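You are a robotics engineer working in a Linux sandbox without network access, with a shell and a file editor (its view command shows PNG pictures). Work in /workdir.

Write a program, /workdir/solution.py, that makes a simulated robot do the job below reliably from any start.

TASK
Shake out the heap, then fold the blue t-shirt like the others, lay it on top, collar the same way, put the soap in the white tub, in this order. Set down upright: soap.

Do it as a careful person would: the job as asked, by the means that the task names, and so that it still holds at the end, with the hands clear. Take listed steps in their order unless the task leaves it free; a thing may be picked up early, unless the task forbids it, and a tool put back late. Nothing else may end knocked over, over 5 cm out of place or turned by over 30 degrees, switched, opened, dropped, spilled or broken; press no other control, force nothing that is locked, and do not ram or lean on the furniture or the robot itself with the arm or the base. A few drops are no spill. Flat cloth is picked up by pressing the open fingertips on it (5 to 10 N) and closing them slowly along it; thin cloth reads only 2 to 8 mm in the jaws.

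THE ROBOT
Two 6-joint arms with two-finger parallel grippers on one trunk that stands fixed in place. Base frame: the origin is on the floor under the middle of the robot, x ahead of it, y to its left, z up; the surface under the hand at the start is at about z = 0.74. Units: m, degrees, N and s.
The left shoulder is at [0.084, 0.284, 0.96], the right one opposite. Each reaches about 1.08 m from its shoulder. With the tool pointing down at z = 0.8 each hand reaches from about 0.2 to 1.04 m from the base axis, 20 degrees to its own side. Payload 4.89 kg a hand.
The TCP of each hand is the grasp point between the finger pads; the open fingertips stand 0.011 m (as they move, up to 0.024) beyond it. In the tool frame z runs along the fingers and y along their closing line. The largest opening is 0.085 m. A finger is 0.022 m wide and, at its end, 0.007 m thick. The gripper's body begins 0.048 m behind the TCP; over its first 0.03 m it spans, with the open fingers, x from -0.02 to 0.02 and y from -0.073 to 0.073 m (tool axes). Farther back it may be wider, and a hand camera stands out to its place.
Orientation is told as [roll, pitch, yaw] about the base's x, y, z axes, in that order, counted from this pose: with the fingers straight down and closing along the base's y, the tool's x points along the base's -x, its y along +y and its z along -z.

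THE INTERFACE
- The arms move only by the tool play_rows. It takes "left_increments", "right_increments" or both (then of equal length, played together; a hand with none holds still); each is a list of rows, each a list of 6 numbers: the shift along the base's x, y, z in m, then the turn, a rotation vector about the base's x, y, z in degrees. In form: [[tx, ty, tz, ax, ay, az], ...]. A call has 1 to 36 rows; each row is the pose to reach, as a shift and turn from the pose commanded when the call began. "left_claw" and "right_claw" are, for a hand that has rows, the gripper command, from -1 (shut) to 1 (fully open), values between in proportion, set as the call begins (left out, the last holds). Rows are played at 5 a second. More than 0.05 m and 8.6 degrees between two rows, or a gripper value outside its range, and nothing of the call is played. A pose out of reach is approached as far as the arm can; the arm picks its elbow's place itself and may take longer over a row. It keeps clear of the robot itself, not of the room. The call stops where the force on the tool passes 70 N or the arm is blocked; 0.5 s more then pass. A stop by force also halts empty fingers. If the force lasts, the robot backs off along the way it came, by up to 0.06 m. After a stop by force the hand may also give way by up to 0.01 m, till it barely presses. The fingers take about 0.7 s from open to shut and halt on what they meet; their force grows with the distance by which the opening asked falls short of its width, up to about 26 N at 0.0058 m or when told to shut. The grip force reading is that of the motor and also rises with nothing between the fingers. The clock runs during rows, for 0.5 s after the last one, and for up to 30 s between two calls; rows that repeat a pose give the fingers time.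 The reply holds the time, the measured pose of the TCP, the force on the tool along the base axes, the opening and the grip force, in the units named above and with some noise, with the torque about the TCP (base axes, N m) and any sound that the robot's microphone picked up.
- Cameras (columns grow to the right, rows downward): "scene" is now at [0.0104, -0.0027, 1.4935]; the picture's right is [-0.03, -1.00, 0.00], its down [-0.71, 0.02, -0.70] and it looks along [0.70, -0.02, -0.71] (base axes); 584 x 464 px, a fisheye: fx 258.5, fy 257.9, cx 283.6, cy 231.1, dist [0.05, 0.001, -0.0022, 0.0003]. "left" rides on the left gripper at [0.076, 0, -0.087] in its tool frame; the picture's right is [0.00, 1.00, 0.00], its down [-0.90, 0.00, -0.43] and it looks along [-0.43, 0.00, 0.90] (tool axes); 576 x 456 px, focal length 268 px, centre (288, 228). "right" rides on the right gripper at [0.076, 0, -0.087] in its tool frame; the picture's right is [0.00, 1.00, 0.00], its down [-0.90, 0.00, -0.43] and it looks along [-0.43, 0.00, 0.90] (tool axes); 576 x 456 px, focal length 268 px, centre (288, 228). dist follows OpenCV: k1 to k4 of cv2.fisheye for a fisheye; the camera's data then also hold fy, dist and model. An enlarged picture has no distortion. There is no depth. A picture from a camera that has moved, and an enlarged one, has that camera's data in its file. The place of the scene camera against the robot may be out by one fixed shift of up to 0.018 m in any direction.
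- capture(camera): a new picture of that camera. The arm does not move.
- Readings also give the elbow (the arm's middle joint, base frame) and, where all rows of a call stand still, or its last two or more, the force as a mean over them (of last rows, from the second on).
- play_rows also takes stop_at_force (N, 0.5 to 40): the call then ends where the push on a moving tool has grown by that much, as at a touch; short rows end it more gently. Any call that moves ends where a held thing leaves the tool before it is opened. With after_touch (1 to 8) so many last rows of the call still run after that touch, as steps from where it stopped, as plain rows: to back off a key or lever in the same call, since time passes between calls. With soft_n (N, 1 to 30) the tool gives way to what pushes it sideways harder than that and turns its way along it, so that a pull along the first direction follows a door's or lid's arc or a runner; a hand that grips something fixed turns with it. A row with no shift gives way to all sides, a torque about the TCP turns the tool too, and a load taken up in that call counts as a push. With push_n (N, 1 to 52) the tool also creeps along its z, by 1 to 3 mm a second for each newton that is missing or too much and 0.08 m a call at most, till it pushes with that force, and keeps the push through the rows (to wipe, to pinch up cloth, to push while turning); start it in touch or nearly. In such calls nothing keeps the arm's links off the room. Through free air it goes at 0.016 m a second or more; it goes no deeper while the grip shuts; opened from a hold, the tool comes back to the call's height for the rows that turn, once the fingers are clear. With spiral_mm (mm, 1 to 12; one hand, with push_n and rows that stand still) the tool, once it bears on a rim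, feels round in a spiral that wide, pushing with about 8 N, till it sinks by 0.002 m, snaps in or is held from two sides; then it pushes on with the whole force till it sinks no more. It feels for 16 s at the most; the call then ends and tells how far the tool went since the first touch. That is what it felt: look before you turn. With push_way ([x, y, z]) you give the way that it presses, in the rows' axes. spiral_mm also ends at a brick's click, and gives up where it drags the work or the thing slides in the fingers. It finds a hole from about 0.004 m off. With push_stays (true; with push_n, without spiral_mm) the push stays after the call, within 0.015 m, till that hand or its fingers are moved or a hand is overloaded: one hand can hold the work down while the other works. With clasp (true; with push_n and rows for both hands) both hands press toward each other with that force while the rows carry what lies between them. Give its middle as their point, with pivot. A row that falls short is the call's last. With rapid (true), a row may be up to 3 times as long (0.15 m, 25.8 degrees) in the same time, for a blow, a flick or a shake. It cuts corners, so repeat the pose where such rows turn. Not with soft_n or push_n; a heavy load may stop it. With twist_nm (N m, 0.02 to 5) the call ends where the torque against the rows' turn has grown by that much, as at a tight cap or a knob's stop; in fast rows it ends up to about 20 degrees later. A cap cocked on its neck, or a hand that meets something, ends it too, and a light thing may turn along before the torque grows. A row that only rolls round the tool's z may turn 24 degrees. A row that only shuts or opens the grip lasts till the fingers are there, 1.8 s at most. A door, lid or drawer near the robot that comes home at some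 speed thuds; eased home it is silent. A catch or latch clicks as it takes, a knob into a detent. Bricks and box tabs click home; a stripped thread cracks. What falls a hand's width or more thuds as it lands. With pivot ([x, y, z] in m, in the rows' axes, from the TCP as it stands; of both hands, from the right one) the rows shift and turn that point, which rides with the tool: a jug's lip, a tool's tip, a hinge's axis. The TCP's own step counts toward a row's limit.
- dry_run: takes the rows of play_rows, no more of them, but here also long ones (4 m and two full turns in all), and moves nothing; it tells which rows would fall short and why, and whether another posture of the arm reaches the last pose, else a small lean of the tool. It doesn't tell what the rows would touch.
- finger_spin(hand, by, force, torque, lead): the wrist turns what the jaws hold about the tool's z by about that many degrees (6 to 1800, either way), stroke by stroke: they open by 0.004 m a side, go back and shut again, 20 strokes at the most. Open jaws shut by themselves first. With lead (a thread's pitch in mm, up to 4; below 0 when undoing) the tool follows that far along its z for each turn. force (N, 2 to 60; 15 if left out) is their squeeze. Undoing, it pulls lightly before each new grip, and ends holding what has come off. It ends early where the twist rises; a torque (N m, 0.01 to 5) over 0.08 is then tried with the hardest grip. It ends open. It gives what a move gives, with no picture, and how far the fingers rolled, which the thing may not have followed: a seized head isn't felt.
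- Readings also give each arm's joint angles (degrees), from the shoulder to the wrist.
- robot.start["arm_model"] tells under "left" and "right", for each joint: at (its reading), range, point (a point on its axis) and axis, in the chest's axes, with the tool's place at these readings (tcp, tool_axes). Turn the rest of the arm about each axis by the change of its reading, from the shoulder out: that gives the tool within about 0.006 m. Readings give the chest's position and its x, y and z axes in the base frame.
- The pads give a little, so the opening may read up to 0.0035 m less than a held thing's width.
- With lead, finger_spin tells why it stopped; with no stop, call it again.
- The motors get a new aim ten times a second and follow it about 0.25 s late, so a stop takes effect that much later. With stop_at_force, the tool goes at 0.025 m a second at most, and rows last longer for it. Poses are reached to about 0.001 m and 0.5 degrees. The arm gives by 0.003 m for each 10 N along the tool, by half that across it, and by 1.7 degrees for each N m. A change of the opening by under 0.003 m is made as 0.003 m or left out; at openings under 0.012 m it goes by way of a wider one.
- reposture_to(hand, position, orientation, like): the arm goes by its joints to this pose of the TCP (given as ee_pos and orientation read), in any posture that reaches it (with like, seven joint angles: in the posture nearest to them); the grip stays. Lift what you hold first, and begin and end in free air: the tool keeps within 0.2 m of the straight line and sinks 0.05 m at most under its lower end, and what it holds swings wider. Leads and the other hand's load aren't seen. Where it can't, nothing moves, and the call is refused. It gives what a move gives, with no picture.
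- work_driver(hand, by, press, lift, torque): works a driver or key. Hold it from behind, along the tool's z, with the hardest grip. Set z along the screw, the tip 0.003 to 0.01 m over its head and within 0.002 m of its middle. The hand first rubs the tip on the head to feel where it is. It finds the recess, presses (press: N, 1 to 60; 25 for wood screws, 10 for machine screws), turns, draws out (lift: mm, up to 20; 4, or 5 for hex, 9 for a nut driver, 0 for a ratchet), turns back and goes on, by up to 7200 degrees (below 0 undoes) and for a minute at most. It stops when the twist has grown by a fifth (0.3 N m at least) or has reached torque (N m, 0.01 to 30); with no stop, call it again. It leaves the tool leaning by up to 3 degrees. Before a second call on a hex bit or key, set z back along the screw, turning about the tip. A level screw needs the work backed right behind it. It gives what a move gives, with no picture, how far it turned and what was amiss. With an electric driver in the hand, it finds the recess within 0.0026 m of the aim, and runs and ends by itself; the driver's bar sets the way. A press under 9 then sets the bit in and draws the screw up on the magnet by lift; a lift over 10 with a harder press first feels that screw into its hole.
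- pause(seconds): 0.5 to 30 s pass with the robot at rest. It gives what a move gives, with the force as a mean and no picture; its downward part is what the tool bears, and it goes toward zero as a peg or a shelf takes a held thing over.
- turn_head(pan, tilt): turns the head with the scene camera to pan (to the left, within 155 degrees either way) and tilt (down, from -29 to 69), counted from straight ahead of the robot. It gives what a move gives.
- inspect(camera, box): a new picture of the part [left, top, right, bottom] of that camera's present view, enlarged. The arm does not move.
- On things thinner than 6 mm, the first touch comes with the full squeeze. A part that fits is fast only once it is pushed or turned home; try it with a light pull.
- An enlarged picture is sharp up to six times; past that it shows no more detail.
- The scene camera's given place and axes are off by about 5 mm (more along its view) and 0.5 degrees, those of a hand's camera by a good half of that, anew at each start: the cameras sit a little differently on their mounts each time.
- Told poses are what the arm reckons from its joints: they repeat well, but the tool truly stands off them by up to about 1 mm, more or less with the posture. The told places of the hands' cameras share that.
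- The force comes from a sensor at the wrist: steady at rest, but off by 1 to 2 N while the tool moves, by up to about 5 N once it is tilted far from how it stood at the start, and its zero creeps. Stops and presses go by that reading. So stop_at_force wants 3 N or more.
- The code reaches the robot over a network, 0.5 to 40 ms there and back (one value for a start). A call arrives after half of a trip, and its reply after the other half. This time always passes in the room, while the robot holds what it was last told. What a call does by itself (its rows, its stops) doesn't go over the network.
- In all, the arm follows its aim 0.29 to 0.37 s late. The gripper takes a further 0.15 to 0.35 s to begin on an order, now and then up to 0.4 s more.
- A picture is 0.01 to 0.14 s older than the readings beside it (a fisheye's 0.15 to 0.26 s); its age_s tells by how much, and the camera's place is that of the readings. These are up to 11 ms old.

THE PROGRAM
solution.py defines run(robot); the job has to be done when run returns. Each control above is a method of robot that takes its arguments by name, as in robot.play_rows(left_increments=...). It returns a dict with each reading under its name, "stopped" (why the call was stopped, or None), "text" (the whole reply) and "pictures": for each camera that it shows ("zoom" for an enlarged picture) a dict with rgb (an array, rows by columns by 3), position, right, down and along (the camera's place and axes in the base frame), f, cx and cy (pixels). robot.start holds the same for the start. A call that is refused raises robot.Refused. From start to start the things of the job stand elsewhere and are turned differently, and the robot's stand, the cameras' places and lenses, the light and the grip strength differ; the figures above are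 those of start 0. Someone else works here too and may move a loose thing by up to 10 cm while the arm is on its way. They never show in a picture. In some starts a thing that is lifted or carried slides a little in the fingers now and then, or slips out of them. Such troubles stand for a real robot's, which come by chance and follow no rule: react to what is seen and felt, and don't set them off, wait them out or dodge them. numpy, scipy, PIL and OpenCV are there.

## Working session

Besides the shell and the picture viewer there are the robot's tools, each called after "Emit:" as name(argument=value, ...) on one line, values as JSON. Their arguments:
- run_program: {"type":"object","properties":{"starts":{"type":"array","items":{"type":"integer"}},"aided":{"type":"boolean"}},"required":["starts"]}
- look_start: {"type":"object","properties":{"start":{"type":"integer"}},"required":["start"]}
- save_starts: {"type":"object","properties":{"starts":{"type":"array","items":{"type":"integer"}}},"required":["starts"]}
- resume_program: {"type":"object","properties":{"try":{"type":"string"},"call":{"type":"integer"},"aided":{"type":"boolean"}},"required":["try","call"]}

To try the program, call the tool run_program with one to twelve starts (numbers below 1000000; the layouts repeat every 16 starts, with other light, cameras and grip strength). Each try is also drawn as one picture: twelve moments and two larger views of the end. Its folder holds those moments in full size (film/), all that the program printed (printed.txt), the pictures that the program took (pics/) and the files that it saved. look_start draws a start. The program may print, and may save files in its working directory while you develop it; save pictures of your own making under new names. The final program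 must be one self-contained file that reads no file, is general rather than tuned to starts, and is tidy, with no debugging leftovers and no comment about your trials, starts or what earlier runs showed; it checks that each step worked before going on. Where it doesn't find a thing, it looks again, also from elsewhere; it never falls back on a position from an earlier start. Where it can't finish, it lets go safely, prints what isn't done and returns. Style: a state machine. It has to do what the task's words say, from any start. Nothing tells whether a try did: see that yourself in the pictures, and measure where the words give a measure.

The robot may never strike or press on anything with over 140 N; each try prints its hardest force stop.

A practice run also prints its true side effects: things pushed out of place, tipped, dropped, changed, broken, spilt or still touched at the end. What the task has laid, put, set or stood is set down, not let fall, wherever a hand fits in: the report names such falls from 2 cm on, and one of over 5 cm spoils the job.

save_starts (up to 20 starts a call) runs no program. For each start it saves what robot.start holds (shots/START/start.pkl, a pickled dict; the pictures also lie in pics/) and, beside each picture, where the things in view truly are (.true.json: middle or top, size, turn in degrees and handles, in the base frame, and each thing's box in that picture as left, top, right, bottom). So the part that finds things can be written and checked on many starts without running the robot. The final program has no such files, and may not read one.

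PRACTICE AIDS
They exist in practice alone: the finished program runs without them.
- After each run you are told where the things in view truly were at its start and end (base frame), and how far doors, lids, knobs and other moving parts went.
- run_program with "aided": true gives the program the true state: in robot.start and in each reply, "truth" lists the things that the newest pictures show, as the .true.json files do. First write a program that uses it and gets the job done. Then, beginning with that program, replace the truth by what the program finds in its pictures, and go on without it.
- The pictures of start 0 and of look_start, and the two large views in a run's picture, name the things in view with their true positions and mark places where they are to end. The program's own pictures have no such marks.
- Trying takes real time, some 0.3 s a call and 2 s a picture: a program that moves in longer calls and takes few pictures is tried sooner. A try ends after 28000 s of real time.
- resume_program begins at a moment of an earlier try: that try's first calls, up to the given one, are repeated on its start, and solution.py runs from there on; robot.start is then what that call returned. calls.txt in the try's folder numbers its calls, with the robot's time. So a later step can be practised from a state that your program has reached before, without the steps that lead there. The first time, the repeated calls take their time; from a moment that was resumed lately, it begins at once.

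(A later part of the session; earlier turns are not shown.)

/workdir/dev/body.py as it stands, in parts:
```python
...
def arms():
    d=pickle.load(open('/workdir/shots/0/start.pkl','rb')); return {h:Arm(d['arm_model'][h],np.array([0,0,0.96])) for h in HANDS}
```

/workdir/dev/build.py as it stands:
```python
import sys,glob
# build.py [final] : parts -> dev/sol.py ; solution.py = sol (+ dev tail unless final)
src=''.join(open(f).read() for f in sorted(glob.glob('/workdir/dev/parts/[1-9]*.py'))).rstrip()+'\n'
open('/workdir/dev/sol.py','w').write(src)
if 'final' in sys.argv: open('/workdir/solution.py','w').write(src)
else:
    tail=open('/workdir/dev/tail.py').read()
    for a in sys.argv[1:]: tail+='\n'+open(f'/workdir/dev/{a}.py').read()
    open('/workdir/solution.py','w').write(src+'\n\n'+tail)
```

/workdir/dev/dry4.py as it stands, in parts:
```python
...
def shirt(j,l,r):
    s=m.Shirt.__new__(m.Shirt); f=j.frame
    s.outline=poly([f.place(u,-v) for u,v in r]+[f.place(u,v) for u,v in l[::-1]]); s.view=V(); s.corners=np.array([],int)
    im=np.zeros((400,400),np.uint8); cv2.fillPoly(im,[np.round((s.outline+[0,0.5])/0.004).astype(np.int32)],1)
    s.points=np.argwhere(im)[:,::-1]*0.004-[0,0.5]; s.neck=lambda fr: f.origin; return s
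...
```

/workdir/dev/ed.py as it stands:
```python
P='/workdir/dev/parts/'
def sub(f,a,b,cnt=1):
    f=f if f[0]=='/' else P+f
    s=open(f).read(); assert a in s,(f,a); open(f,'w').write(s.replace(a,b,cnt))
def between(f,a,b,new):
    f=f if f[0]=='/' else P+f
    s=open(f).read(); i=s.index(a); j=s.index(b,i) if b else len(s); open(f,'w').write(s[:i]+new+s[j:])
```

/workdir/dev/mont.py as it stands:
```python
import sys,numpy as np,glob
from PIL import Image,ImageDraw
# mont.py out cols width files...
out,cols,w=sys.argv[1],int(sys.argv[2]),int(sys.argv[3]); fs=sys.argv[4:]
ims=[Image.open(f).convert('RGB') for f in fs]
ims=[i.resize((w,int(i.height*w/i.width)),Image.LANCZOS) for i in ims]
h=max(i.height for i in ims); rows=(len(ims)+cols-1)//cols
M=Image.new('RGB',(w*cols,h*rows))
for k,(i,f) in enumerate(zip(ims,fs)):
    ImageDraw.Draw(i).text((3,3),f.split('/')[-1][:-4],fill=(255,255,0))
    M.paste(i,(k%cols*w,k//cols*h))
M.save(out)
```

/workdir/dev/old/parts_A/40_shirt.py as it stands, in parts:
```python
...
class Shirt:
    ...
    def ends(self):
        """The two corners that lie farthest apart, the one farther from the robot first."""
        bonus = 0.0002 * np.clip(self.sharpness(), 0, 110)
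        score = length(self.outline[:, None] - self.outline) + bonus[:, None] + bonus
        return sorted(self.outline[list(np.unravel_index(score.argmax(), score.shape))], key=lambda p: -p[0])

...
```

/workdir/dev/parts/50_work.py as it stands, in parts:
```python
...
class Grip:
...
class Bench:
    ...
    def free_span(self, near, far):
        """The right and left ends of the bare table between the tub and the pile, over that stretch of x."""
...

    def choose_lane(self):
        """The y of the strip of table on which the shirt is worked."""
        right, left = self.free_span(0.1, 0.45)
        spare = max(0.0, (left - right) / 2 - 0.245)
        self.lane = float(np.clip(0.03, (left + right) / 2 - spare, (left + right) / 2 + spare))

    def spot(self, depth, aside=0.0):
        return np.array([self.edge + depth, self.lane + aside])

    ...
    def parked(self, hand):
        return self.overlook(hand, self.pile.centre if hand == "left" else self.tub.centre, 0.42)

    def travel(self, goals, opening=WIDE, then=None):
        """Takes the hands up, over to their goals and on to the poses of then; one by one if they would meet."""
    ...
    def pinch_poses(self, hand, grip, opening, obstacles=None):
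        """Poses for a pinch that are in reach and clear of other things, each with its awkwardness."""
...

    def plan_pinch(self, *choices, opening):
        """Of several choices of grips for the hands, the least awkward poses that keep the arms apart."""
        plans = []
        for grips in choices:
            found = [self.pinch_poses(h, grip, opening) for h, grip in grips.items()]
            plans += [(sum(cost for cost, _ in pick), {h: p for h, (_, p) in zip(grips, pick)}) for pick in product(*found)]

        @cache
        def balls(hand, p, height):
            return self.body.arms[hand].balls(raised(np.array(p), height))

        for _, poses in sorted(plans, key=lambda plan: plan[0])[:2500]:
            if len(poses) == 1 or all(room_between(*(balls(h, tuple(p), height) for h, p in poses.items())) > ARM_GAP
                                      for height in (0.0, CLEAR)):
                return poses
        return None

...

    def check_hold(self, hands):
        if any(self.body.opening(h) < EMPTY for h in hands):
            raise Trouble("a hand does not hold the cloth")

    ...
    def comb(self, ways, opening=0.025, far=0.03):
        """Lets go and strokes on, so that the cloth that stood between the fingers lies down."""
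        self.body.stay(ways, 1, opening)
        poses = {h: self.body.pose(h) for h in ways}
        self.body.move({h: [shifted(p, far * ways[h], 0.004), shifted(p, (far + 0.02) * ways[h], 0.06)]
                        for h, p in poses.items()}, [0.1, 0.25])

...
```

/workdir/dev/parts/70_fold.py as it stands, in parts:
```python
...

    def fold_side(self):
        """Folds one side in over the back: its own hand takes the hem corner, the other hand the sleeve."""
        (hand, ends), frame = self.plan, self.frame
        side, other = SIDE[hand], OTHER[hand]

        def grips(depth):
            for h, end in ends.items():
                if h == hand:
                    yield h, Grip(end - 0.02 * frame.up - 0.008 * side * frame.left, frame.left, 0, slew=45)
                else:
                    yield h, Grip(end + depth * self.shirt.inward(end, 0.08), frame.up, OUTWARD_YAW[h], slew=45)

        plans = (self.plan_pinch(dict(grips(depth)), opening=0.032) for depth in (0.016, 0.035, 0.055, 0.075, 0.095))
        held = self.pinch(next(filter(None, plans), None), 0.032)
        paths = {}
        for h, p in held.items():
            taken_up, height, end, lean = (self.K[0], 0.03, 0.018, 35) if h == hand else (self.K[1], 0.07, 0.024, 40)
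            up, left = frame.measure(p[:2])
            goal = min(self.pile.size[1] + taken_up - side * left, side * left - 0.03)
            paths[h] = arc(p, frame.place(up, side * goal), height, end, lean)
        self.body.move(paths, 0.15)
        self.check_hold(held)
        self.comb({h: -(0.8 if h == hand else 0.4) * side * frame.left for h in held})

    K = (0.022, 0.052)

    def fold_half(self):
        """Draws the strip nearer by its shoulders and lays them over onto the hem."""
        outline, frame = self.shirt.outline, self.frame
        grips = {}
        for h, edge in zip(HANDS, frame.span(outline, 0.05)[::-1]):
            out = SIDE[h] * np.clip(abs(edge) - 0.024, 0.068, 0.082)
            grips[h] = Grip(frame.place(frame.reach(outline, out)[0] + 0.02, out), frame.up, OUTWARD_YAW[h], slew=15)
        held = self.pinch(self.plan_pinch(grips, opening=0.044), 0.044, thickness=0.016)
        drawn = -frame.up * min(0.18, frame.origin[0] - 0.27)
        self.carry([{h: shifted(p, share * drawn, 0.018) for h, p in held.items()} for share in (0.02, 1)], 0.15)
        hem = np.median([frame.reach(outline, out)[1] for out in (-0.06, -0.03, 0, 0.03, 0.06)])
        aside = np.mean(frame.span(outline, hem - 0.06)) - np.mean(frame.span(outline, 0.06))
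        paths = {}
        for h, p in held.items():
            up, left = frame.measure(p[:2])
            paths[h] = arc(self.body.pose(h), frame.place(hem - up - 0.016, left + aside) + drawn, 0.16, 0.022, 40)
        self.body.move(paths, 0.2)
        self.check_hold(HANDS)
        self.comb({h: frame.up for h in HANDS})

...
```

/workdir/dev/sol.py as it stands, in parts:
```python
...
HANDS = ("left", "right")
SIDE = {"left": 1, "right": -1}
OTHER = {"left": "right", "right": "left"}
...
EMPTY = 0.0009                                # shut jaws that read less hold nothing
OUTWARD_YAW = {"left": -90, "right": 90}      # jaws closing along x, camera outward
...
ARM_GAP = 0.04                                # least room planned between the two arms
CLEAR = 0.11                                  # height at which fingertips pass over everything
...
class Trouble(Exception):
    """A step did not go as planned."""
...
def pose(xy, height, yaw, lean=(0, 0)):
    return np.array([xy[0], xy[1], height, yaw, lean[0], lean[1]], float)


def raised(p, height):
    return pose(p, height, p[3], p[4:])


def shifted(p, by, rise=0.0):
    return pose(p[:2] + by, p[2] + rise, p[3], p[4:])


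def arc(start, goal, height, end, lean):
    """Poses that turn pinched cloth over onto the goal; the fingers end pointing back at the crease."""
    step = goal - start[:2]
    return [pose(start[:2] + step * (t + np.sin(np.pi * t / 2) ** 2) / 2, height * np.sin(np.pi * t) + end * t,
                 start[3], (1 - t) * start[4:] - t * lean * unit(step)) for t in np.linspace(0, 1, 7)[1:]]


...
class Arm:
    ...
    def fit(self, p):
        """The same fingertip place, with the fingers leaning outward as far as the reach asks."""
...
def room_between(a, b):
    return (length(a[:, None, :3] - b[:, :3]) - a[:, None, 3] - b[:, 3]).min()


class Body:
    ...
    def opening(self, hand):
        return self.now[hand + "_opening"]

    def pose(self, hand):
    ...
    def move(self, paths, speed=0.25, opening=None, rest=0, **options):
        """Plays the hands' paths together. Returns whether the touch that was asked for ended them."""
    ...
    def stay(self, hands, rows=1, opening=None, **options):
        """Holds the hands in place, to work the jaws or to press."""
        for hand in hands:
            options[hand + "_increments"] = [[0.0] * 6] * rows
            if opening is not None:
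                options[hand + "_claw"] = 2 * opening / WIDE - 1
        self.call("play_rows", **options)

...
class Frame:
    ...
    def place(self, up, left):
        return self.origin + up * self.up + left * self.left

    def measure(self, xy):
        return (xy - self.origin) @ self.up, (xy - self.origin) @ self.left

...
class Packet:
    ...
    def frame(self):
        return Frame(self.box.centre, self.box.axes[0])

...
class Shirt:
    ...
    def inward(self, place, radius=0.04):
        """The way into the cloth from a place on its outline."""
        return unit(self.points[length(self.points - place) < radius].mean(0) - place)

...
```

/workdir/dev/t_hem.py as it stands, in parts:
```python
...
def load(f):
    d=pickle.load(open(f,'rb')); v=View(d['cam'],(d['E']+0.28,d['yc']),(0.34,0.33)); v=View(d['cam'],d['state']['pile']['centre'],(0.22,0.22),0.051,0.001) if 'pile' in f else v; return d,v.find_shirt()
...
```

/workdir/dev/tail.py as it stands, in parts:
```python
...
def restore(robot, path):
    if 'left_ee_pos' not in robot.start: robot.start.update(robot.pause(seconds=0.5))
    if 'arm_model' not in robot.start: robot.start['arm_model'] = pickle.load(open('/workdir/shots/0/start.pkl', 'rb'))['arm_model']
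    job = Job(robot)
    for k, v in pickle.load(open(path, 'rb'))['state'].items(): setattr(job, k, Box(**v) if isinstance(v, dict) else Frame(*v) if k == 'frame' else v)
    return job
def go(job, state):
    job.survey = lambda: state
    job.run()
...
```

```bash
cd /workdir/dev; python3 dry4.py 4 -v | head -60; cat t_side.py | head -50
```

```text
== 4 E0.50 lane 0.01 pile [0.67 0.43] cpu 1.5
  #1 t2 l(0.700 0.077 0.460|-90 -0 -0) F0,0,0 o85.0 r(0.696 -0.347 0.420|90 -0 -0) F0,0,0 o85.0 |smooth
  #2 t4 l(0.938 0.107 0.006|-90 20 0) F0,0,0 o3.0 r(0.938 -0.092 0.006|90 20 -0) F0,0,0 o3.0 
  #3 t7 l(1.023 0.107 0.050|-90 26 -2) F0,0,0 o3.0 r(1.023 -0.093 0.050|90 26 2) F0,0,0 o3.0 
  #4 t9 l(0.700 0.077 0.460|-90 -0 -0) F0,0,0 o85.0 r(0.696 -0.347 0.420|90 -0 -0) F0,0,0 o85.0 |check_strip|fold_side
  #5 t12 l(0.998 0.156 0.013|0 18 7) F0,0,0 o32.0 r(0.667 0.249 0.010|90 0 18) F0,0,0 o32.0 
  #6 t13 l(0.998 0.156 0.013|0 18 7) F0,0,0 o32.0 r(0.667 0.249 0.010|90 0 18) F0,0,0 o32.0 
  #7 t14 l(0.998 0.156 0.013|0 18 7) F0,0,0 o3.0 r(0.667 0.249 0.010|90 0 18) F0,0,0 o3.0 
  gap 0.000
  #8 t17 l(0.998 0.085 0.018|0 34 23) F0,0,0 o3.0 r(0.667 0.023 0.024|90 0 40) F0,0,0 o3.0 
  #9 t18 l(0.998 0.085 0.018|0 34 23) F0,0,0 o25.0 r(0.667 0.023 0.024|90 0 40) F0,0,0 o25.0 
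  gap 0.016
  #10 t19 l(0.998 0.045 0.078|0 40 21) F0,0,0 o25.0 r(0.667 0.003 0.084|90 0 40) F0,0,0 o25.0 |check_strip
  gap 0.016
  #11 t21 l(0.700 0.077 0.460|-90 -0 -0) F0,0,0 o85.0 r(0.696 -0.347 0.420|90 -0 -0) F0,0,0 o85.0 |fold_side
  #12 t24 l(0.676 -0.175 0.012|-90 0 -27) F0,0,0 o32.0 r(0.998 -0.141 0.010|0 18 -0) F0,0,0 o32.0 
  #13 t25 l(0.676 -0.175 0.012|-90 0 -27) F0,0,0 o32.0 r(0.998 -0.141 0.010|0 18 -0) F0,0,0 o32.0 
  #14 t25 l(0.676 -0.175 0.012|-90 0 -27) F0,0,0 o3.0 r(0.998 -0.141 0.010|0 18 -0) F0,0,0 o3.0 
  gap -0.003
  #15 t28 l(0.676 -0.066 0.024|-90 0 -40) F0,0,0 o3.0 r(0.998 -0.070 0.018|0 36 -22) F0,0,0 o3.0 
  #16 t28 l(0.676 -0.066 0.024|-90 0 -40) F0,0,0 o25.0 r(0.998 -0.070 0.018|0 36 -22) F0,0,0 o25.0 
  gap -0.025
  #17 t30 l(0.676 -0.046 0.084|-90 0 -40) F0,0,0 o25.0 r(0.998 -0.030 0.078|-0 41 -19) F0,0,0 o25.0 |check_strip
  gap -0.025
  #18 t33 l(0.700 0.077 0.460|-90 -0 -0) F0,0,0 o85.0 r(0.696 -0.347 0.420|90 -0 -0) F0,0,0 o85.0 |fold_half
  #19 t35 l(0.559 0.088 0.013|-90 -0 -0) F0,0,0 o44.0 r(0.559 -0.073 0.013|90 -0 -0) F0,0,0 o44.0 
  #20 t36 l(0.559 0.088 0.013|-90 -0 -0) F0,0,0 o44.0 r(0.559 -0.073 0.013|90 -0 -0) F0,0,0 o44.0 
  #21 t37 l(0.559 0.088 0.013|-90 -0 -0) F0,0,0 o3.0 r(0.559 -0.073 0.013|90 -0 -0) F0,0,0 o3.0 
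  #22 t39 l(0.379 0.088 0.031|-90 -0 -0) F0,0,0 o3.0 r(0.379 -0.073 0.031|90 -0 -0) F0,0,0 o3.0 
  #23 t43 l(0.793 0.089 0.022|-90 -25 -7) F0,0,0 o3.0 r(0.793 -0.073 0.022|90 -24 8) F0,0,0 o3.0 
  #24 t43 l(0.793 0.089 0.022|-90 -25 -7) F0,0,0 o25.0 r(0.793 -0.073 0.022|90 -24 8) F0,0,0 o25.0 
  #25 t45 l(0.843 0.089 0.082|-90 -14 -11) F0,0,0 o25.0 r(0.843 -0.073 0.082|90 -15 12) F0,0,0 o25.0 
  #26 t46 l(0.700 0.077 0.460|-90 -0 -0) F0,0,0 o85.0 r(0.696 -0.347 0.420|90 -0 -0) F0,0,0 o85.0 |stack
  #27 t49 l(0.773 0.093 0.021|0 -0 -10) F0,0,0 o60.0 r(0.773 -0.078 0.022|180 9 10) F0,0,0 o60.0 
  #28 t50 l(0.773 0.093 0.021|0 -0 -10) F0,0,0 o60.0 r(0.773 -0.078 0.022|180 9 10) F0,0,0 o60.0 
  #29 t51 l(0.773 0.093 0.021|0 -0 -10) F0,0,0 o3.0 r(0.773 -0.078 0.022|180 9 10) F0,0,0 o3.0 
  #30 t53 l(0.633 0.092 0.275|0 -0 -25) F0,0,0 o3.0 r(0.633 -0.077 0.275|180 0 25) F0,0,0 o3.0 
  #31 t59 l(0.741 0.519 0.060|6 3 -25) F0,0,0 o3.0 r(0.758 0.350 0.060|186 8 37) F0,0,0 o3.0 
  #32 t59 l(0.741 0.519 0.060|6 3 -25) F0,0,0 o40.0 r(0.758 0.350 0.060|186 8 37) F0,0,0 o40.0 
  #33 t61 l(0.736 0.569 0.120|6 3 -25) F0,0,0 o40.0 r(0.764 0.301 0.120|186 8 37) F0,0,0 o40.0 
  #34 t63 l(0.700 0.077 0.460|-90 -0 -0) F0,0,0 o85.0 r(0.696 -0.347 0.420|90 -0 -0) F0,0,0 o85.0 |align
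  #35 t66 l(0.606 0.417 0.064|-84 7 1) F0,0,0 o55.0 r(0.696 -0.347 0.420|90 -0 -0) F0,0,0 o55.0 
  #36 t67 l(0.606 0.417 0.064|-84 7 1) F0,0,0 o55.0 
  #37 t67 l(0.606 0.417 0.064|-84 7 1) F0,0,0 o3.0 
  #38 t69 l(0.576 0.417 0.076|-84 7 1) F0,0,0 o3.0 
  #39 t70 l(0.576 0.417 0.076|-84 7 1) F0,0,0 o40.0 
  #40 t71 l(0.537 0.413 0.136|-84 7 1) F0,0,0 o40.0 
  #41 t73 l(0.700 0.077 0.460|-90 -0 -0) F0,0,0 o85.0 r(0.696 -0.347 0.420|90 -0 -0) F0,0,0 o85.0 |align
  #42 t75 l(0.739 0.437 0.064|-84 -7 -1) F0,0,0 o55.0 r(0.696 -0.347 0.420|90 -0 -0) F0,0,0 o55.0 
  #43 t76 l(0.739 0.437 0.064|-84 -7 -1) F0,0,0 o55.0 
  #44 t77 l(0.739 0.437 0.064|-84 -7 -1) F0,0,0 o3.0 
  #45 t78 l(0.769 0.437 0.076|-84 -7 -1) F0,0,0 o3.0 
  #46 t79 l(0.769 0.437 0.076|-84 -7 -1) F0,0,0 o40.0 
  #47 t80 l(0.809 0.441 0.136|-84 -7 -1) F0,0,0 o40.0 
  #48 t83 l(0.700 0.077 0.460|-90 -0 -0) F0,0,0 o85.0 r(0.696 -0.347 0.420|90 -0 -0) F0,0,0 o85.0 |align
  #49 t85 l(0.681 0.373 0.064|6 -1 7) F0,0,0 o55.0 r(0.696 -0.347 0.420|90 -0 -0) F0,0,0 o55.0 
  #50 t86 l(0.681 0.373 0.064|6 -1 7) F0,0,0 o55.0 
  #51 t87 l(0.681 0.373 0.064|6 -1 7) F0,0,0 o3.0 
  #52 t88 l(0.681 0.343 0.076|6 -1 7) F0,0,0 o3.0 
  #53 t89 l(0.681 0.343 0.076|6 -1 7) F0,0,0 o40.0 
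from dry3 import *
from itertools import product
for n in range(16):
    j=job_for(n); f=j.frame=m.Frame(j.spot(0.06),m.heading(0.)); o=[]
    for hand in m.HANDS:
        side,other=m.SIDE[hand],m.OTHER[hand]; A=j.body.arms
        H=j.pinch_poses(hand,m.Grip(f.place(0.468,side*0.145),f.left,0,slew=45),0.036); r=[]
        for up,out in ((0.14,0.237),(0.14,0.2),(0.13,0.16)):
            S=j.pinch_poses(other,m.Grip(f.place(up,side*out),f.up,m.OUTWARD_YAW[other],slew=45),0.036)
            hb=[(c,A[hand].balls(p),A[hand].balls(m.raised(p,0.11))) for c,p in H[:30:2]]; sb=[(c,A[other].balls(p),A[other].balls(m.raised(p,0.11))) for c,p in S[::2]]
            g=[min(m.room_between(a[1],b[1]),m.room_between(a[2],b[2])) for a,b in product(hb,sb)]
            r.append('%d:%.3f'%(len(S),max(g,default=-1)))
        o.append('%s H%d %s'%(hand[0],len(H),' '.join(r)))
    print(n,'E%.2f lane %.2f'%(j.edge,j.lane),np.round(j.free_span(0.1,0.3)-np.array(j.lane),2),' | '.join(o))
```

```bash
cd /workdir/dev; cat > x5.py <<'EOF'
def main(robot):
    job = restore(robot, '/workdir/runs/020_start7/v06_spread.pkl'); job.history = ['hem', 'smooth']; job.MOST_ACTIONS = 12
    go(job, job.examine)
EOF
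python3 build.py x5; python3 -c "
import pickle; d=pickle.load(open('/workdir/runs/020_start7/v06_spread.pkl','rb')); print(d['state'])"
```

```text
{'edge': np.float64(0.3499523725265261), 'pile': {'size': (np.float64(0.2343080278097911), np.float64(0.21075813177543756), 0.015), 'foot': 0.03, 'centre': array([0.52169772, 0.54815405]), 'yaw': np.float64(2.2899481799975376)}, 'soap': {'size': (0.09, 0.03, 0.056), 'foot': 0.004, 'centre': array([0.78395613, 0.41738379]), 'yaw': np.float64(-53.286439545753765)}, 'tub': {'size': (0.3, 0.23, 0.075), 'foot': 0.0, 'centre': array([ 0.57120274, -0.2371211 ]), 'yaw': np.float64(70.58458943238165)}, 'lane': 0.14250000000000046}
```

Emit:
resume_program(try="024_start7", call=92, aided=true)

```text
start 7: the program ran to its end; ended at 371 s after 122 calls; force stops 0; side effects: none; picture: runs/027_start7/film.png
truly, at the start (base frame, m): blue t-shirt middle [0.615, 0.18, 0.775], its own corners (two of the hem, then the upper outer ends) [[0.534, 0.185, 0.742], [0.61, 0.203, 0.741], [0.632, 0.082, 0.741], [0.554, 0.253, 0.743]], the middle of its top edge [0.706, 0.127, 0.741], 17% lying open; soap middle [0.783, 0.413, 0.772], turned 127.0 degrees; wash tub top [0.576, -0.235, 0.744], turned -109.0 degrees; white tub middle [0.576, -0.235, 0.777], turned -109.0 degrees; folded red t-shirt middle [0.523, 0.544, 0.775], turned -87.0 degrees; folded white t-shirt middle [0.532, 0.549, 0.754], turned -88.0 degrees; t-shirt tray middle [0.527, 0.545, 0.746], turned -88.0 degrees; green shorts middle [0.527, 1.017, 0.777], its own corners (two of the hem, then the upper outer ends) [[0.475, 1.026, 0.745], [0.48, 0.909, 0.745], [0.588, 0.894, 0.747], [0.615, 1.044, 0.747]], the middle of its top edge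 [0.543, 0.939, 0.745], 18% lying open; red tub middle [0.526, 1.008, 0.777], turned -90.0 degrees
truly, at the end (base frame, m): blue t-shirt middle [0.685, 0.141, 0.746], its own corners (two of the hem, then the upper outer ends) [[0.429, 0.295, 0.755], [0.455, -0.046, 0.751], [0.87, 0.002, 0.752], [0.797, 0.333, 0.744]], the middle of its top edge [0.782, 0.16, 0.748], 78% lying open; soap middle [0.783, 0.413, 0.772], turned 127.0 degrees; wash tub top [0.576, -0.235, 0.744], turned -109.0 degrees; folded red t-shirt middle [0.523, 0.544, 0.775], turned -87.0 degrees; folded white t-shirt middle [0.532, 0.549, 0.754], turned -88.0 degrees; t-shirt tray middle [0.527, 0.545, 0.746], turned -88.0 degrees
```

```bash
cd /workdir/runs/027_start7; grep -v '^  #' log.txt | cut -c1-260; ls *.png
```

```text
STATE examine  t175 real 0 call 0
PIC v01_smooth call 4 ([[0.916, 0.285, 0.75], [0.865, -0.011, 0.752], [0.485, -0.023, 0.753], [0.539, 0.312, 0.756]], [0.427, 0.149, 0.742], 0.9, 0.766)
  lane 0.145 hem ([[0.9, -0.02], [0.92, 0.29]], True) print False tub [ 0.572 -0.237] soap [0.784 0.417] open 0.91
STATE check_strip  t177 real 3 call 4
STATE fold_side  t177 real 3 call 4
STATE check_strip  t192 real 64 call 10
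PIC v02_fold_side call 14 ([[0.912, 0.214, 0.755], [0.878, -0.01, 0.752], [0.486, -0.022, 0.754], [0.532, 0.182, 0.757]], [0.427, 0.149, 0.742], 0.75, 0.77)
  lane 0.143 hem ([[0.89, -0.02], [0.91, 0.25]], True) print False tub [ 0.572 -0.237] soap [0.784 0.417] open 0.75
SPAN 0.05:(-0.180 0.102) 0.12:(-0.212 0.106) 0.20:(-0.186 0.106) 0.30:(-0.173 0.116) 0.40:(-0.165 0.113) 0.46:(-0.169 0.114) len 0.486
STATE fold_side  t194 real 70 call 14
STATE check_strip  t208 real 153 call 20
PIC v03_fold_side call 24 ([[0.914, 0.201, 0.757], [0.881, 0.091, 0.747], [0.501, 0.055, 0.769], [0.533, 0.182, 0.757]], [0.43, 0.147, 0.742], 0.58, 0.796)
  lane 0.145 hem None print False tub [ 0.571 -0.236] soap [0.784 0.417] open 0.58
SPAN 0.05:(-0.125 0.102) 0.12:(-0.148 0.105) 0.20:(-0.115 0.105) 0.30:(-0.112 0.110) 0.40:(-0.112 0.105) 0.46:(-0.109 0.105) len 0.486
STATE fold_side  t210 real 165 call 24
STATE check_strip  t226 real 240 call 30
PIC v04_fold_side call 34 ([[0.914, 0.201, 0.757], [0.882, 0.091, 0.746], [0.511, 0.095, 0.778], [0.533, 0.182, 0.757]], [0.429, 0.148, 0.742], 0.57, 0.78)
  lane 0.145 hem None print False tub [ 0.572 -0.237] soap [0.784 0.417] open 0.57
SPAN 0.05:(-0.106 0.104) 0.12:(-0.107 0.108) 0.20:(-0.112 0.106) 0.30:(-0.112 0.111) 0.40:(-0.112 0.105) 0.46:(-0.108 0.105) len 0.484
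STATE fold_half  t228 real 245 call 34
fold_half: a hand does not hold the cloth
STATE check_packet  t238 real 294 call 38
PIC v05_fold_half call 42 ([[0.902, 0.2, 0.758], [0.872, 0.094, 0.746], [0.501, 0.094, 0.778], [0.52, 0.185, 0.757]], [0.422, 0.146, 0.742], 0.57, 0.781)
  lane 0.143 hem None print False tub [ 0.572 -0.237] soap [0.784 0.417] open 0.56
STATE check_strip  t240 real 309 call 42
PIC v06_fold_half call 46 ([[0.902, 0.2, 0.758], [0.872, 0.094, 0.746], [0.501, 0.094, 0.778], [0.52, 0.185, 0.757]], [0.422, 0.146, 0.742], 0.57, 0.781)
  lane 0.145 hem None print False tub [ 0.572 -0.237] soap [0.784 0.417] open 0.56
SPAN 0.05:(-0.108 0.105) 0.12:(-0.108 0.107) 0.20:(-0.112 0.109) 0.30:(-0.112 0.113) 0.40:(-0.110 0.110) 0.46:(-0.105 0.108) len 0.475
STATE fold_half  t242 real 312 call 46
fold_half: a hand does not hold the cloth
STATE check_packet  t251 real 361 call 50
PIC v07_fold_half call 54 ([[0.901, 0.201, 0.758], [0.872, 0.094, 0.746], [0.501, 0.092, 0.779], [0.517, 0.185, 0.757]], [0.42, 0.144, 0.742], 0.57, 0.783)
  lane 0.143 hem None print False tub [ 0.572 -0.237] soap [0.784 0.417] open 0.57
STATE check_strip  t253 real 372 call 54
PIC v08_fold_half call 58 ([[0.901, 0.201, 0.758], [0.872, 0.094, 0.746], [0.501, 0.092, 0.779], [0.517, 0.185, 0.757]], [0.42, 0.144, 0.742], 0.57, 0.783)
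  lane 0.145 hem None print False tub [ 0.572 -0.236] soap [0.784 0.417] open 0.57
SPAN 0.05:(-0.108 0.107) 0.12:(-0.109 0.109) 0.20:(-0.112 0.109) 0.30:(-0.111 0.113) 0.40:(-0.110 0.110) 0.46:(-0.105 0.108) len 0.480
STATE fold_half  t255 real 375 call 58
fold_half: a hand does not hold the cloth
STATE check_packet  t265 real 417 call 62
PIC v09_fold_half call 66 ([[0.895, 0.201, 0.758], [0.867, 0.094, 0.746], [0.502, 0.09, 0.78], [0.512, 0.185, 0.757]], [0.417, 0.141, 0.742], 0.56, 0.787)
  lane 0.143 hem None print False tub [ 0.572 -0.237] soap [0.784 0.417] open 0.57
STATE check_strip  t267 real 427 call 66
PIC v10_fold_half call 70 ([[0.895, 0.201, 0.758], [0.867, 0.094, 0.746], [0.502, 0.09, 0.78], [0.512, 0.185, 0.757]], [0.417, 0.141, 0.742], 0.56, 0.787)
  lane 0.145 hem None print False tub [ 0.572 -0.237] soap [0.784 0.417] open 0.56
SPAN 0.05:(-0.106 0.108) 0.12:(-0.108 0.109) 0.20:(-0.112 0.110) 0.30:(-0.110 0.114) 0.40:(-0.109 0.109) 0.46:(-0.104 0.108) len 0.475
STATE fold_half  t269 real 430 call 70
fold_half: a hand does not hold the cloth
STATE check_packet  t282 real 492 call 74
PIC v11_fold_half call 78 ([[0.895, 0.201, 0.758], [0.866, 0.094, 0.746], [0.498, 0.086, 0.781], [0.511, 0.184, 0.757]], [0.417, 0.139, 0.742], 0.56, 0.785)
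  lane 0.145 hem None print False tub [ 0.572 -0.237] soap [0.784 0.417] open 0.56
STATE check_strip  t284 real 506 call 78
PIC v12_fold_half call 82 ([[0.895, 0.201, 0.758], [0.866, 0.094, 0.746], [0.498, 0.086, 0.781], [0.511, 0.184, 0.757]], [0.417, 0.139, 0.742], 0.56, 0.785)
  lane 0.145 hem None print False tub [ 0.572 -0.237] soap [0.784 0.417] open 0.56
SPAN 0.05:(-0.103 0.108) 0.12:(-0.107 0.111) 0.20:(-0.110 0.111) 0.30:(-0.109 0.114) 0.40:(-0.109 0.110) 0.46:(-0.104 0.108) len 0.479
STATE examine  t286 real 511 call 82
PIC v13_fold_half call 86 ([[0.895, 0.201, 0.758], [0.866, 0.094, 0.746], [0.498, 0.086, 0.781], [0.511, 0.184, 0.757]], [0.417, 0.139, 0.742], 0.56, 0.785)
  lane 0.145 hem None print False tub [ 0.572 -0.237] soap [0.784 0.417] open 0.56
STATE spread open t288 real 515 call 86
STATE examine  t311 real 621 call 95
PIC v14_open call 99 ([[0.422, 0.18, 0.741], [0.426, 0.115, 0.741], [0.775, -0.008, 0.745], [0.788, 0.129, 0.748]], [0.887, 0.149, 0.743], 0.55, 0.781)
  lane 0.143 hem None print True tub [ 0.571 -0.237] soap [0.784 0.417] open 0.56
STATE spread open t313 real 631 call 99
STATE examine  t338 real 747 call 108
PIC v15_open call 112 ([[0.784, 0.261, 0.742], [0.778, 0.099, 0.744], [0.427, 0.083, 0.75], [0.478, 0.208, 0.755]], [0.408, 0.235, 0.754], 0.58, 0.777)
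  lane 0.143 hem None print False tub [ 0.572 -0.237] soap [0.784 0.417] open 0.58
STATE spread open t341 real 752 call 112
Not done: shake out the heap, fold the shirt, lay it on the pile, put the soap in the tub
END real 884
film.png
v01_smooth.png
v02_fold_side.png
v03_fold_side.png
v04_fold_side.png
v05_fold_half.png
v06_fold_half.png
v07_fold_half.png
v08_fold_half.png
v09_fold_half.png
v10_fold_half.png
v11_fold_half.png
v12_fold_half.png
v13_fold_half.png
v14_open.png
v15_open.png
```

```bash
cd /workdir/runs/027_start7; python3 ../../dev/mont.py /workdir/dev/v/m.png 3 520 v01*.png v02*.png v03*.png v04*.png v05*.png v11*.png; sed -n '/STATE fold_half/,+6p' log.txt | head -24 | cut -c1-200
```

```text
STATE fold_half  t228 real 245 call 34
  #35 t231 l(0.454 0.231 0.014|-92 0 0) F0,0,0 o44.5 r(0.444 0.071 0.013|88 -0 0) F0,1,0 o44.5
  #36 t232 l(0.454 0.231 0.007|-92 0 0) F0,0,0 o44.5 r(0.443 0.071 0.005|88 -0 0) F-0,0,1 o44.5
  #37 t236 l(0.454 0.231 0.004|-92 0 0) F-1,0,7 o0.0 r(0.444 0.071 0.004|88 0 0) F1,1,7 o4.2
fold_half: a hand does not hold the cloth
  #38 t238 r(0.444 0.071 0.005|88 0 0) F-1,0,0 o39.9
STATE check_packet  t238 real 294 call 38
STATE fold_half  t242 real 312 call 46
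  #47 t245 l(0.447 0.232 0.013|-92 -0 0) F-0,0,0 o44.5 r(0.444 0.069 0.014|89 -0 -0) F0,0,0 o44.8
  #48 t246 l(0.447 0.232 0.007|-92 -0 0) F-0,-0,0 o44.5 r(0.444 0.069 0.005|89 -0 -0) F-0,-0,1 o44.8
  #49 t249 l(0.448 0.232 0.006|-92 0 -0) F0,-0,5 o0.8 r(0.445 0.069 0.005|89 0 -0) F-0,1,6 o4.2
fold_half: a hand does not hold the cloth
  #50 t251 r(0.445 0.069 0.006|89 0 -0) F-0,-0,0 o39.5
STATE check_packet  t251 real 361 call 50
STATE fold_half  t255 real 375 call 58
  #59 t258 l(0.443 0.229 0.014|-91 0 0) F0,0,0 o44.1 r(0.445 0.066 0.014|89 -0 -0) F0,-0,-0 o44.1
  #60 t260 l(0.443 0.229 0.007|-91 0 0) F0,0,0 o44.1 r(0.445 0.066 0.005|89 -0 -0) F-0,0,1 o44.1
  #61 t262 l(0.443 0.229 0.004|-91 0 0) F-2,0,7 o0.0 r(0.446 0.067 0.004|89 0 -0) F1,1,7 o5.3
fold_half: a hand does not hold the cloth
  #62 t265 r(0.446 0.067 0.005|89 0 -0) F-0,-0,0 o39.9
STATE check_packet  t265 real 417 call 62
STATE fold_half  t269 real 430 call 70
  #71 t272 l(0.438 0.227 0.014|-91 0 0) F0,-0,1 o44.1 r(0.445 0.066 0.013|89 0 0) F0,1,0 o44.1
  #72 t273 l(0.438 0.227 0.007|-91 0 0) F0,0,0 o44.1 r(0.445 0.066 0.006|89 0 0) F-1,0,1 o44.1
```

View /workdir/dev/v/m.png

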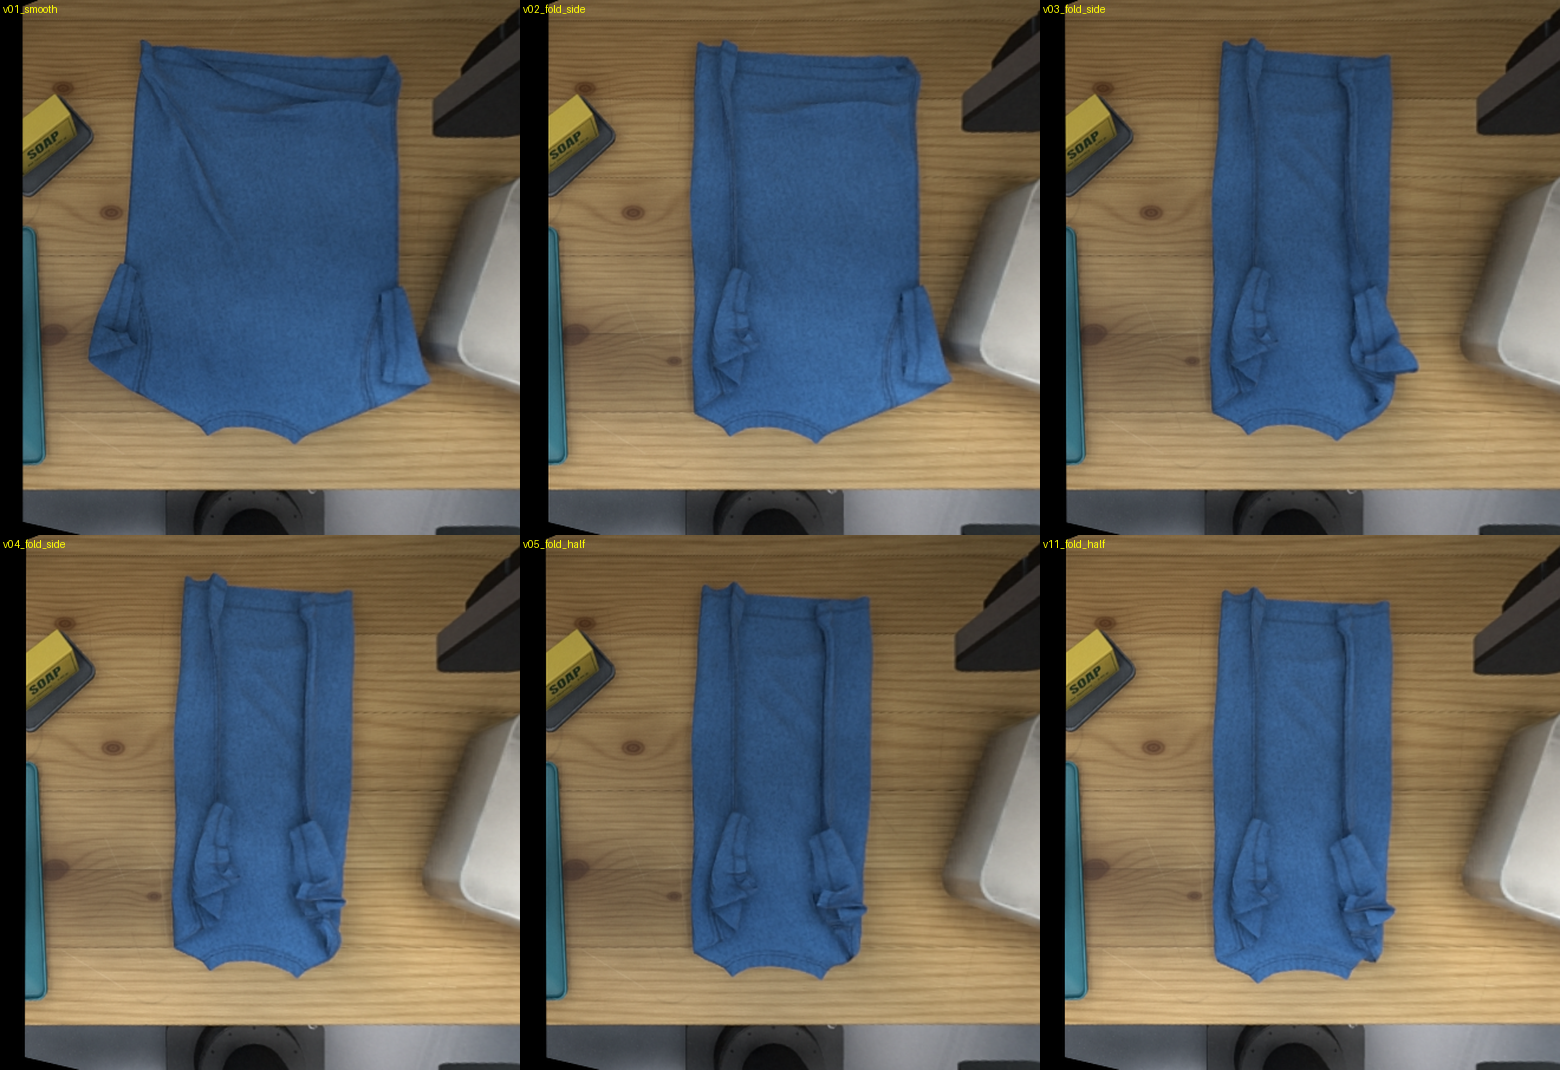

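```bash
cd /workdir/dev; cat > /tmp/e1.py <<'EOF'
import sys; sys.path.insert(0,'/workdir/dev')
from ed import *
between('50_work.py','    def choose_lane','    def spot','''    def choose_lane(self):
        """The y of the strip of table on which the shirt is worked: with room for the sleeves and for the body."""
        lanes = np.arange(-0.1, 0.3, 0.005)
        spare = np.min([np.minimum(lanes - right, left - lanes) - half for (right, left), half in
                        ((self.free_span(0.08, 0.26), 0.26), (self.free_span(0.26, 0.52), 0.2))], 0)
        self.lane = float(lanes[(np.minimum(spare, 0) - 0.1 * np.abs(lanes - 0.03)).argmax()])

''')
between('50_work.py','    def plan_pinch','    def check_hold','''    def plan_pinch(self, *choices, opening, onward=lambda hand, p: []):
        """Of several choices of grips, the least awkward poses that keep the arms apart, also on their onward way."""
        plans = []
        for grips in choices:
            found = [self.pinch_poses(h, grip, opening) for h, grip in grips.items()]
            plans += [(sum(cost for cost, _ in pick), {h: p for h, (_, p) in zip(grips, pick)}) for pick in product(*found)]

        @cache
        def sweep(hand, p):
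            arm, p = self.body.arms[hand], np.array(p)
            return [arm.balls(arm.fit(q)) for q in (raised(p, CLEAR), p, *onward(hand, p))]

        for _, poses in sorted(plans, key=lambda plan: plan[0])[:2500]:
            if len(poses) == 1 or all(room_between(*balls) > ARM_GAP
                                      for balls in zip(*(sweep(h, tuple(p)) for h, p in poses.items()))):
                return poses
        return None

    def pinch(self, poses, opening, force=7, thickness=0.008):
        """Presses the open fingertips on the cloth and shuts them along it; a hand that stays empty tries farther in."""
        body = self.body
        if poses is None:
            raise Trouble("the cloth cannot be reached where it should be pinched")
        self.travel({h: shifted(poses[h], 0, 0.08) if h in poses else self.parked(h) for h in HANDS}, opening,
                    then={h: shifted(p, 0, thickness) for h, p in poses.items()})
        empty = poses
        for attempt in range(3):
            if attempt:
                body.move({h: [shifted(poses[h], 0, 0.025)] * 2 for h in empty}, 0.1, opening, rest=2)
                poses = {h: shifted(p, 0.008 * self.shirt.inward(p[:2])) for h, p in poses.items()}
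                body.move({h: [shifted(poses[h], 0, thickness)] for h in empty}, 0.1)
            body.stay(empty, 3, push_n=force)
            body.stay(empty, 1, 0.0, push_n=force)
            empty = [h for h in poses if body.opening(h) < EMPTY]
            if not empty:
                return {h: body.pose(h) for h in poses}
        raise Trouble("the fingers do not get hold of the cloth")

''')
between('70_fold.py','    def fold_side','    def fold_half','''    def fold_side(self):
        """Folds one side in over the back: its own hand takes the hem corner, the other hand the sleeve."""
        (hand, ends), frame = self.plan, self.frame
        side, other = SIDE[hand], OTHER[hand]
        combs = {hand: -0.8 * side * frame.left, other: -0.4 * side * frame.left}

        def grip(h, depth):
            if h == hand:
                return Grip(ends[h] - 0.02 * frame.up - 0.008 * side * frame.left, frame.left, 0, slew=45)
            return Grip(ends[h] + depth * self.shirt.inward(ends[h], 0.08), frame.up, OUTWARD_YAW[h], slew=45)

        def way(h, p):
            in_bend, least, height, end, lean = (0.022, 0.03, 0.03, 0.018, 35) if h == hand else (0.052, 0.09, 0.07, 0.024, 40)
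            up, left = frame.measure(p[:2])
            goal = min(self.pile.size[1] + in_bend - side * left, side * left - least)
            path = arc(p, frame.place(up, side * goal), height, end, lean)
            return [*path, shifted(path[-1], 0.05 * combs[h], 0.06)]

        plans = (self.plan_pinch({h: grip(h, depth) for h in hands}, opening=0.032, onward=way)
                 for depth, hands in product((0.016, 0.035, 0.055, 0.075, 0.095), (ends, [other if other in ends else hand])))
        held = self.pinch(next(filter(None, plans), None), 0.032)
        self.body.move({h: way(h, p)[:-1] for h, p in held.items()}, 0.15)
        self.check_hold(held)
        self.comb({h: combs[h] for h in held})

''')
sub('70_fold.py',"frame.up, OUTWARD_YAW[h], slew=15)","frame.up, OUTWARD_YAW[h], scoop=7, slew=15)")
EOF
python3 /tmp/e1.py; python3 build.py; python3 dry4.py
```

```text
== 0 E0.35 lane 0.17 pile [0.52 0.52] cpu 2.1
STATE smooth|check_strip|fold_side|check_strip|fold_side|check_strip|fold_half|stack|align|align|align|align

== 1 E0.35 lane 0.09 pile [0.55 0.45] cpu 2.2
STATE smooth|check_strip|fold_side|check_strip|fold_side|check_strip|fold_half|stack|align|align|align|align

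== 2 E0.45 lane 0.03 pile [0.64 0.38] cpu 4.8
STATE smooth|check_strip|fold_side|check_strip|fold_side|check_strip|fold_half|stack|align|align|align|align

== 3 E0.50 lane 0.14 pile [0.68 0.56] cpu 1.8
STATE smooth|check_strip|fold_side|check_strip|fold_side|check_strip|fold_half|stack|align|align|align|align

== 4 E0.50 lane 0.04 pile [0.67 0.43] cpu 2.0
STATE smooth|check_strip|fold_side|check_strip|fold_side|check_strip|fold_half|stack|align|align|align|align

== 5 E0.45 lane -0.00 pile [0.63 0.4 ] cpu 1.2
STATE smooth|check_strip|fold_side|check_strip|fold_side|check_strip|fold_half|stack|align|align|align|align

== 6 E0.40 lane 0.14 pile [0.59 0.52] cpu 1.7
STATE smooth|check_strip|fold_side|check_strip|fold_side|check_strip|fold_half|stack|align|align|align|align

== 7 E0.35 lane 0.19 pile [0.54 0.57] cpu 1.6
STATE smooth|check_strip|fold_side|check_strip|fold_side|check_strip|fold_half|stack|align|align|align|align

== 8 E0.35 lane 0.05 pile [0.54 0.43] cpu 1.6
STATE smooth|check_strip|fold_side|check_strip|fold_side|check_strip|fold_half|stack|align|align|align|align

== 9 E0.45 lane 0.08 pile [0.62 0.42] cpu 4.9
STATE smooth|check_strip|fold_side|check_strip|fold_side|check_strip|fold_half|stack|align|align|align|align

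== 10 E0.40 lane 0.12 pile [0.57 0.54] cpu 1.4
STATE smooth|check_strip|fold_side|check_strip|fold_side|check_strip|fold_half|stack|align|align|align|align

== 11 E0.35 lane 0.22 pile [0.55 0.6 ] cpu 1.1
STATE smooth|check_strip|fold_side|check_strip|fold_side|check_strip|fold_half|stack|align|align|align|align

== 12 E0.50 lane 0.12 pile [0.7  0.58] cpu 2.5
STATE smooth|check_strip|fold_side|check_strip|fold_side|check_strip|fold_half|stack|align|align|align|align

== 13 E0.45 lane 0.08 pile [0.62 0.47] cpu 1.7
STATE smooth|check_strip|fold_side|check_strip|fold_side|check_strip|fold_half|stack|align|align|align|align

== 14 E0.50 lane 0.09 pile [0.66 0.47] cpu 2.9
STATE smooth|check_strip|fold_side|check_strip|fold_side|check_strip|fold_half|stack|align|align|align|align

== 15 E0.50 lane 0.02 pile [0.67 0.44] cpu 2.7
STATE smooth|check_strip|fold_side|check_strip|fold_side|check_strip|fold_half|stack|align|align|align|align
```

```bash
cd /workdir/dev; for n in 0 1 2 3 4 5 6 7 8 9 10 11 12 13 14 15; do echo "== $n"; python3 dry4.py $n -v | grep -E '^  #(7|14) ' | cut -c1-120; done
```

```text
== 0
  #7 t13 l(0.848 0.314 0.007|0 -0 -0) F0,0,0 o3.0 r(0.523 0.368 0.008|90 0 9) F0,0,0 o3.0 
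  #14 t24 l(0.523 -0.038 0.008|-105 -2 -9) F0,0,0 o3.0 r(0.848 0.016 0.007|0 -0 -0) F0,0,0 o3.0 
== 1
  #7 t13 l(0.848 0.239 0.007|0 -0 -0) F0,0,0 o3.0 r(0.523 0.293 0.008|90 0 9) F0,0,0 o3.0 
  #14 t24 l(0.523 -0.113 0.008|-90 0 -9) F0,0,0 o3.0 r(0.848 -0.059 0.007|0 -0 -0) F0,0,0 o3.0 
== 2
  #7 t13 l(0.948 0.179 0.008|15 9 2) F0,0,0 o3.0 r(0.624 0.233 0.010|90 0 18) F0,0,0 o3.0 
  #14 t24 l(0.624 -0.173 0.008|-105 -2 -9) F0,0,0 o3.0 
== 3
  #7 t13 l(0.998 0.284 0.008|0 9 -0) F0,0,0 o3.0 r(0.667 0.376 0.013|75 9 35) F0,0,0 o3.0 
  #14 t24 l(0.667 -0.106 0.008|-90 0 -9) F0,0,0 o3.0 
== 4
  #7 t13 r(0.667 0.276 0.008|90 0 9) F0,0,0 o3.0 
  #14 t24 l(0.670 -0.188 0.012|-75 7 -26) F0,0,0 o3.0 
== 5
  #7 t13 l(0.948 0.144 0.008|0 9 -0) F0,0,0 o3.0 r(0.617 0.236 0.010|90 0 18) F0,0,0 o3.0 
  #14 t24 l(0.617 -0.246 0.010|-90 0 -18) F0,0,0 o3.0 r(0.948 -0.154 0.008|0 9 -0) F0,0,0 o3.0 
== 6
  #7 t13 l(0.898 0.289 0.007|-15 -0 -0) F0,0,0 o3.0 r(0.570 0.362 0.010|90 0 18) F0,0,0 o3.0 
  #14 t24 l(0.573 -0.063 0.012|-75 7 -26) F0,0,0 o3.0 r(0.898 -0.009 0.008|0 9 -0) F0,0,0 o3.0 
== 7
  #7 t13 l(0.848 0.334 0.007|-45 -0 -0) F0,0,0 o3.0 r(0.517 0.426 0.016|90 -7 36) F0,0,0 o3.0 
  #14 t24 l(0.523 -0.018 0.008|-90 0 -9) F0,0,0 o3.0 r(0.848 0.036 0.008|0 9 -0) F0,0,0 o3.0 
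== 8
  #7 t13 l(0.848 0.199 0.007|0 -0 -0) F0,0,0 o3.0 r(0.517 0.291 0.016|90 7 36) F0,0,0 o3.0 
  #14 t24 l(0.520 -0.173 0.010|-90 0 -18) F0,0,0 o3.0 r(0.848 -0.099 0.007|0 -0 -0) F0,0,0 o3.0 
== 9
  #7 t13 l(0.948 0.224 0.008|0 9 -0) F0,0,0 o3.0 r(0.623 0.278 0.016|90 7 36) F0,0,0 o3.0 
  #14 t24 l(0.627 -0.108 0.008|-90 0 -9) F0,0,0 o3.0 
== 10
  #7 t13 l(0.898 0.264 0.007|-15 -0 -0) F0,0,0 o3.0 r(0.567 0.356 0.010|90 0 18) F0,0,0 o3.0 
  #14 t24 l(0.570 -0.107 0.010|-105 -5 -17) F0,0,0 o3.0 r(0.898 -0.034 0.008|0 9 -0) F0,0,0 o3.0 
== 11
  #7 t13 l(0.848 0.369 0.007|0 -0 -0) F0,0,0 o3.0 r(0.517 0.461 0.012|90 0 27) F0,0,0 o3.0 
  #14 t24 l(0.517 -0.021 0.007|-75 -0 -0) F0,0,0 o3.0 r(0.848 0.071 0.008|0 9 -0) F0,0,0 o3.0 
== 12
  #7 t13 r(0.667 0.361 0.012|90 0 27) F0,0,0 o3.0 
  #14 t24 l(0.667 -0.121 0.010|-90 0 -18) F0,0,0 o3.0 
== 13
  #7 t14 l(0.948 0.229 0.010|15 17 5) F0,0,0 o3.0 r(0.617 0.321 0.010|90 0 18) F0,0,0 o3.0 
  #14 t26 l(0.617 -0.161 0.010|-90 0 -18) F0,0,0 o3.0 r(0.948 -0.069 0.010|0 18 -0) F0,0,0 o3.0 
== 14
  #7 t13 r(0.670 0.313 0.010|90 0 18) F0,0,0 o3.0 
  #14 t24 l(0.667 -0.151 0.012|-90 0 -27) F0,0,0 o3.0 
== 15
  #7 t13 r(0.667 0.261 0.008|90 0 9) F0,0,0 o3.0 
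  #14 t24 l(0.673 -0.183 0.010|-90 0 -18) F0,0,0 o3.0 
```

```bash
cd /workdir/dev; cat > x5.py <<'EOF'
def main(robot):
    job = restore(robot, '/workdir/runs/020_start7/v06_spread.pkl'); job.history = ['hem', 'smooth']; job.MOST_ACTIONS = 11
    plan = job.plan_pinch
    job.plan_pinch = lambda *c, **k: None if 'onward' in k and len(c[0]) > 1 else plan(*c, **k)
    go(job, job.examine)
EOF
python3 build.py x5
```

```text
(no output)
```

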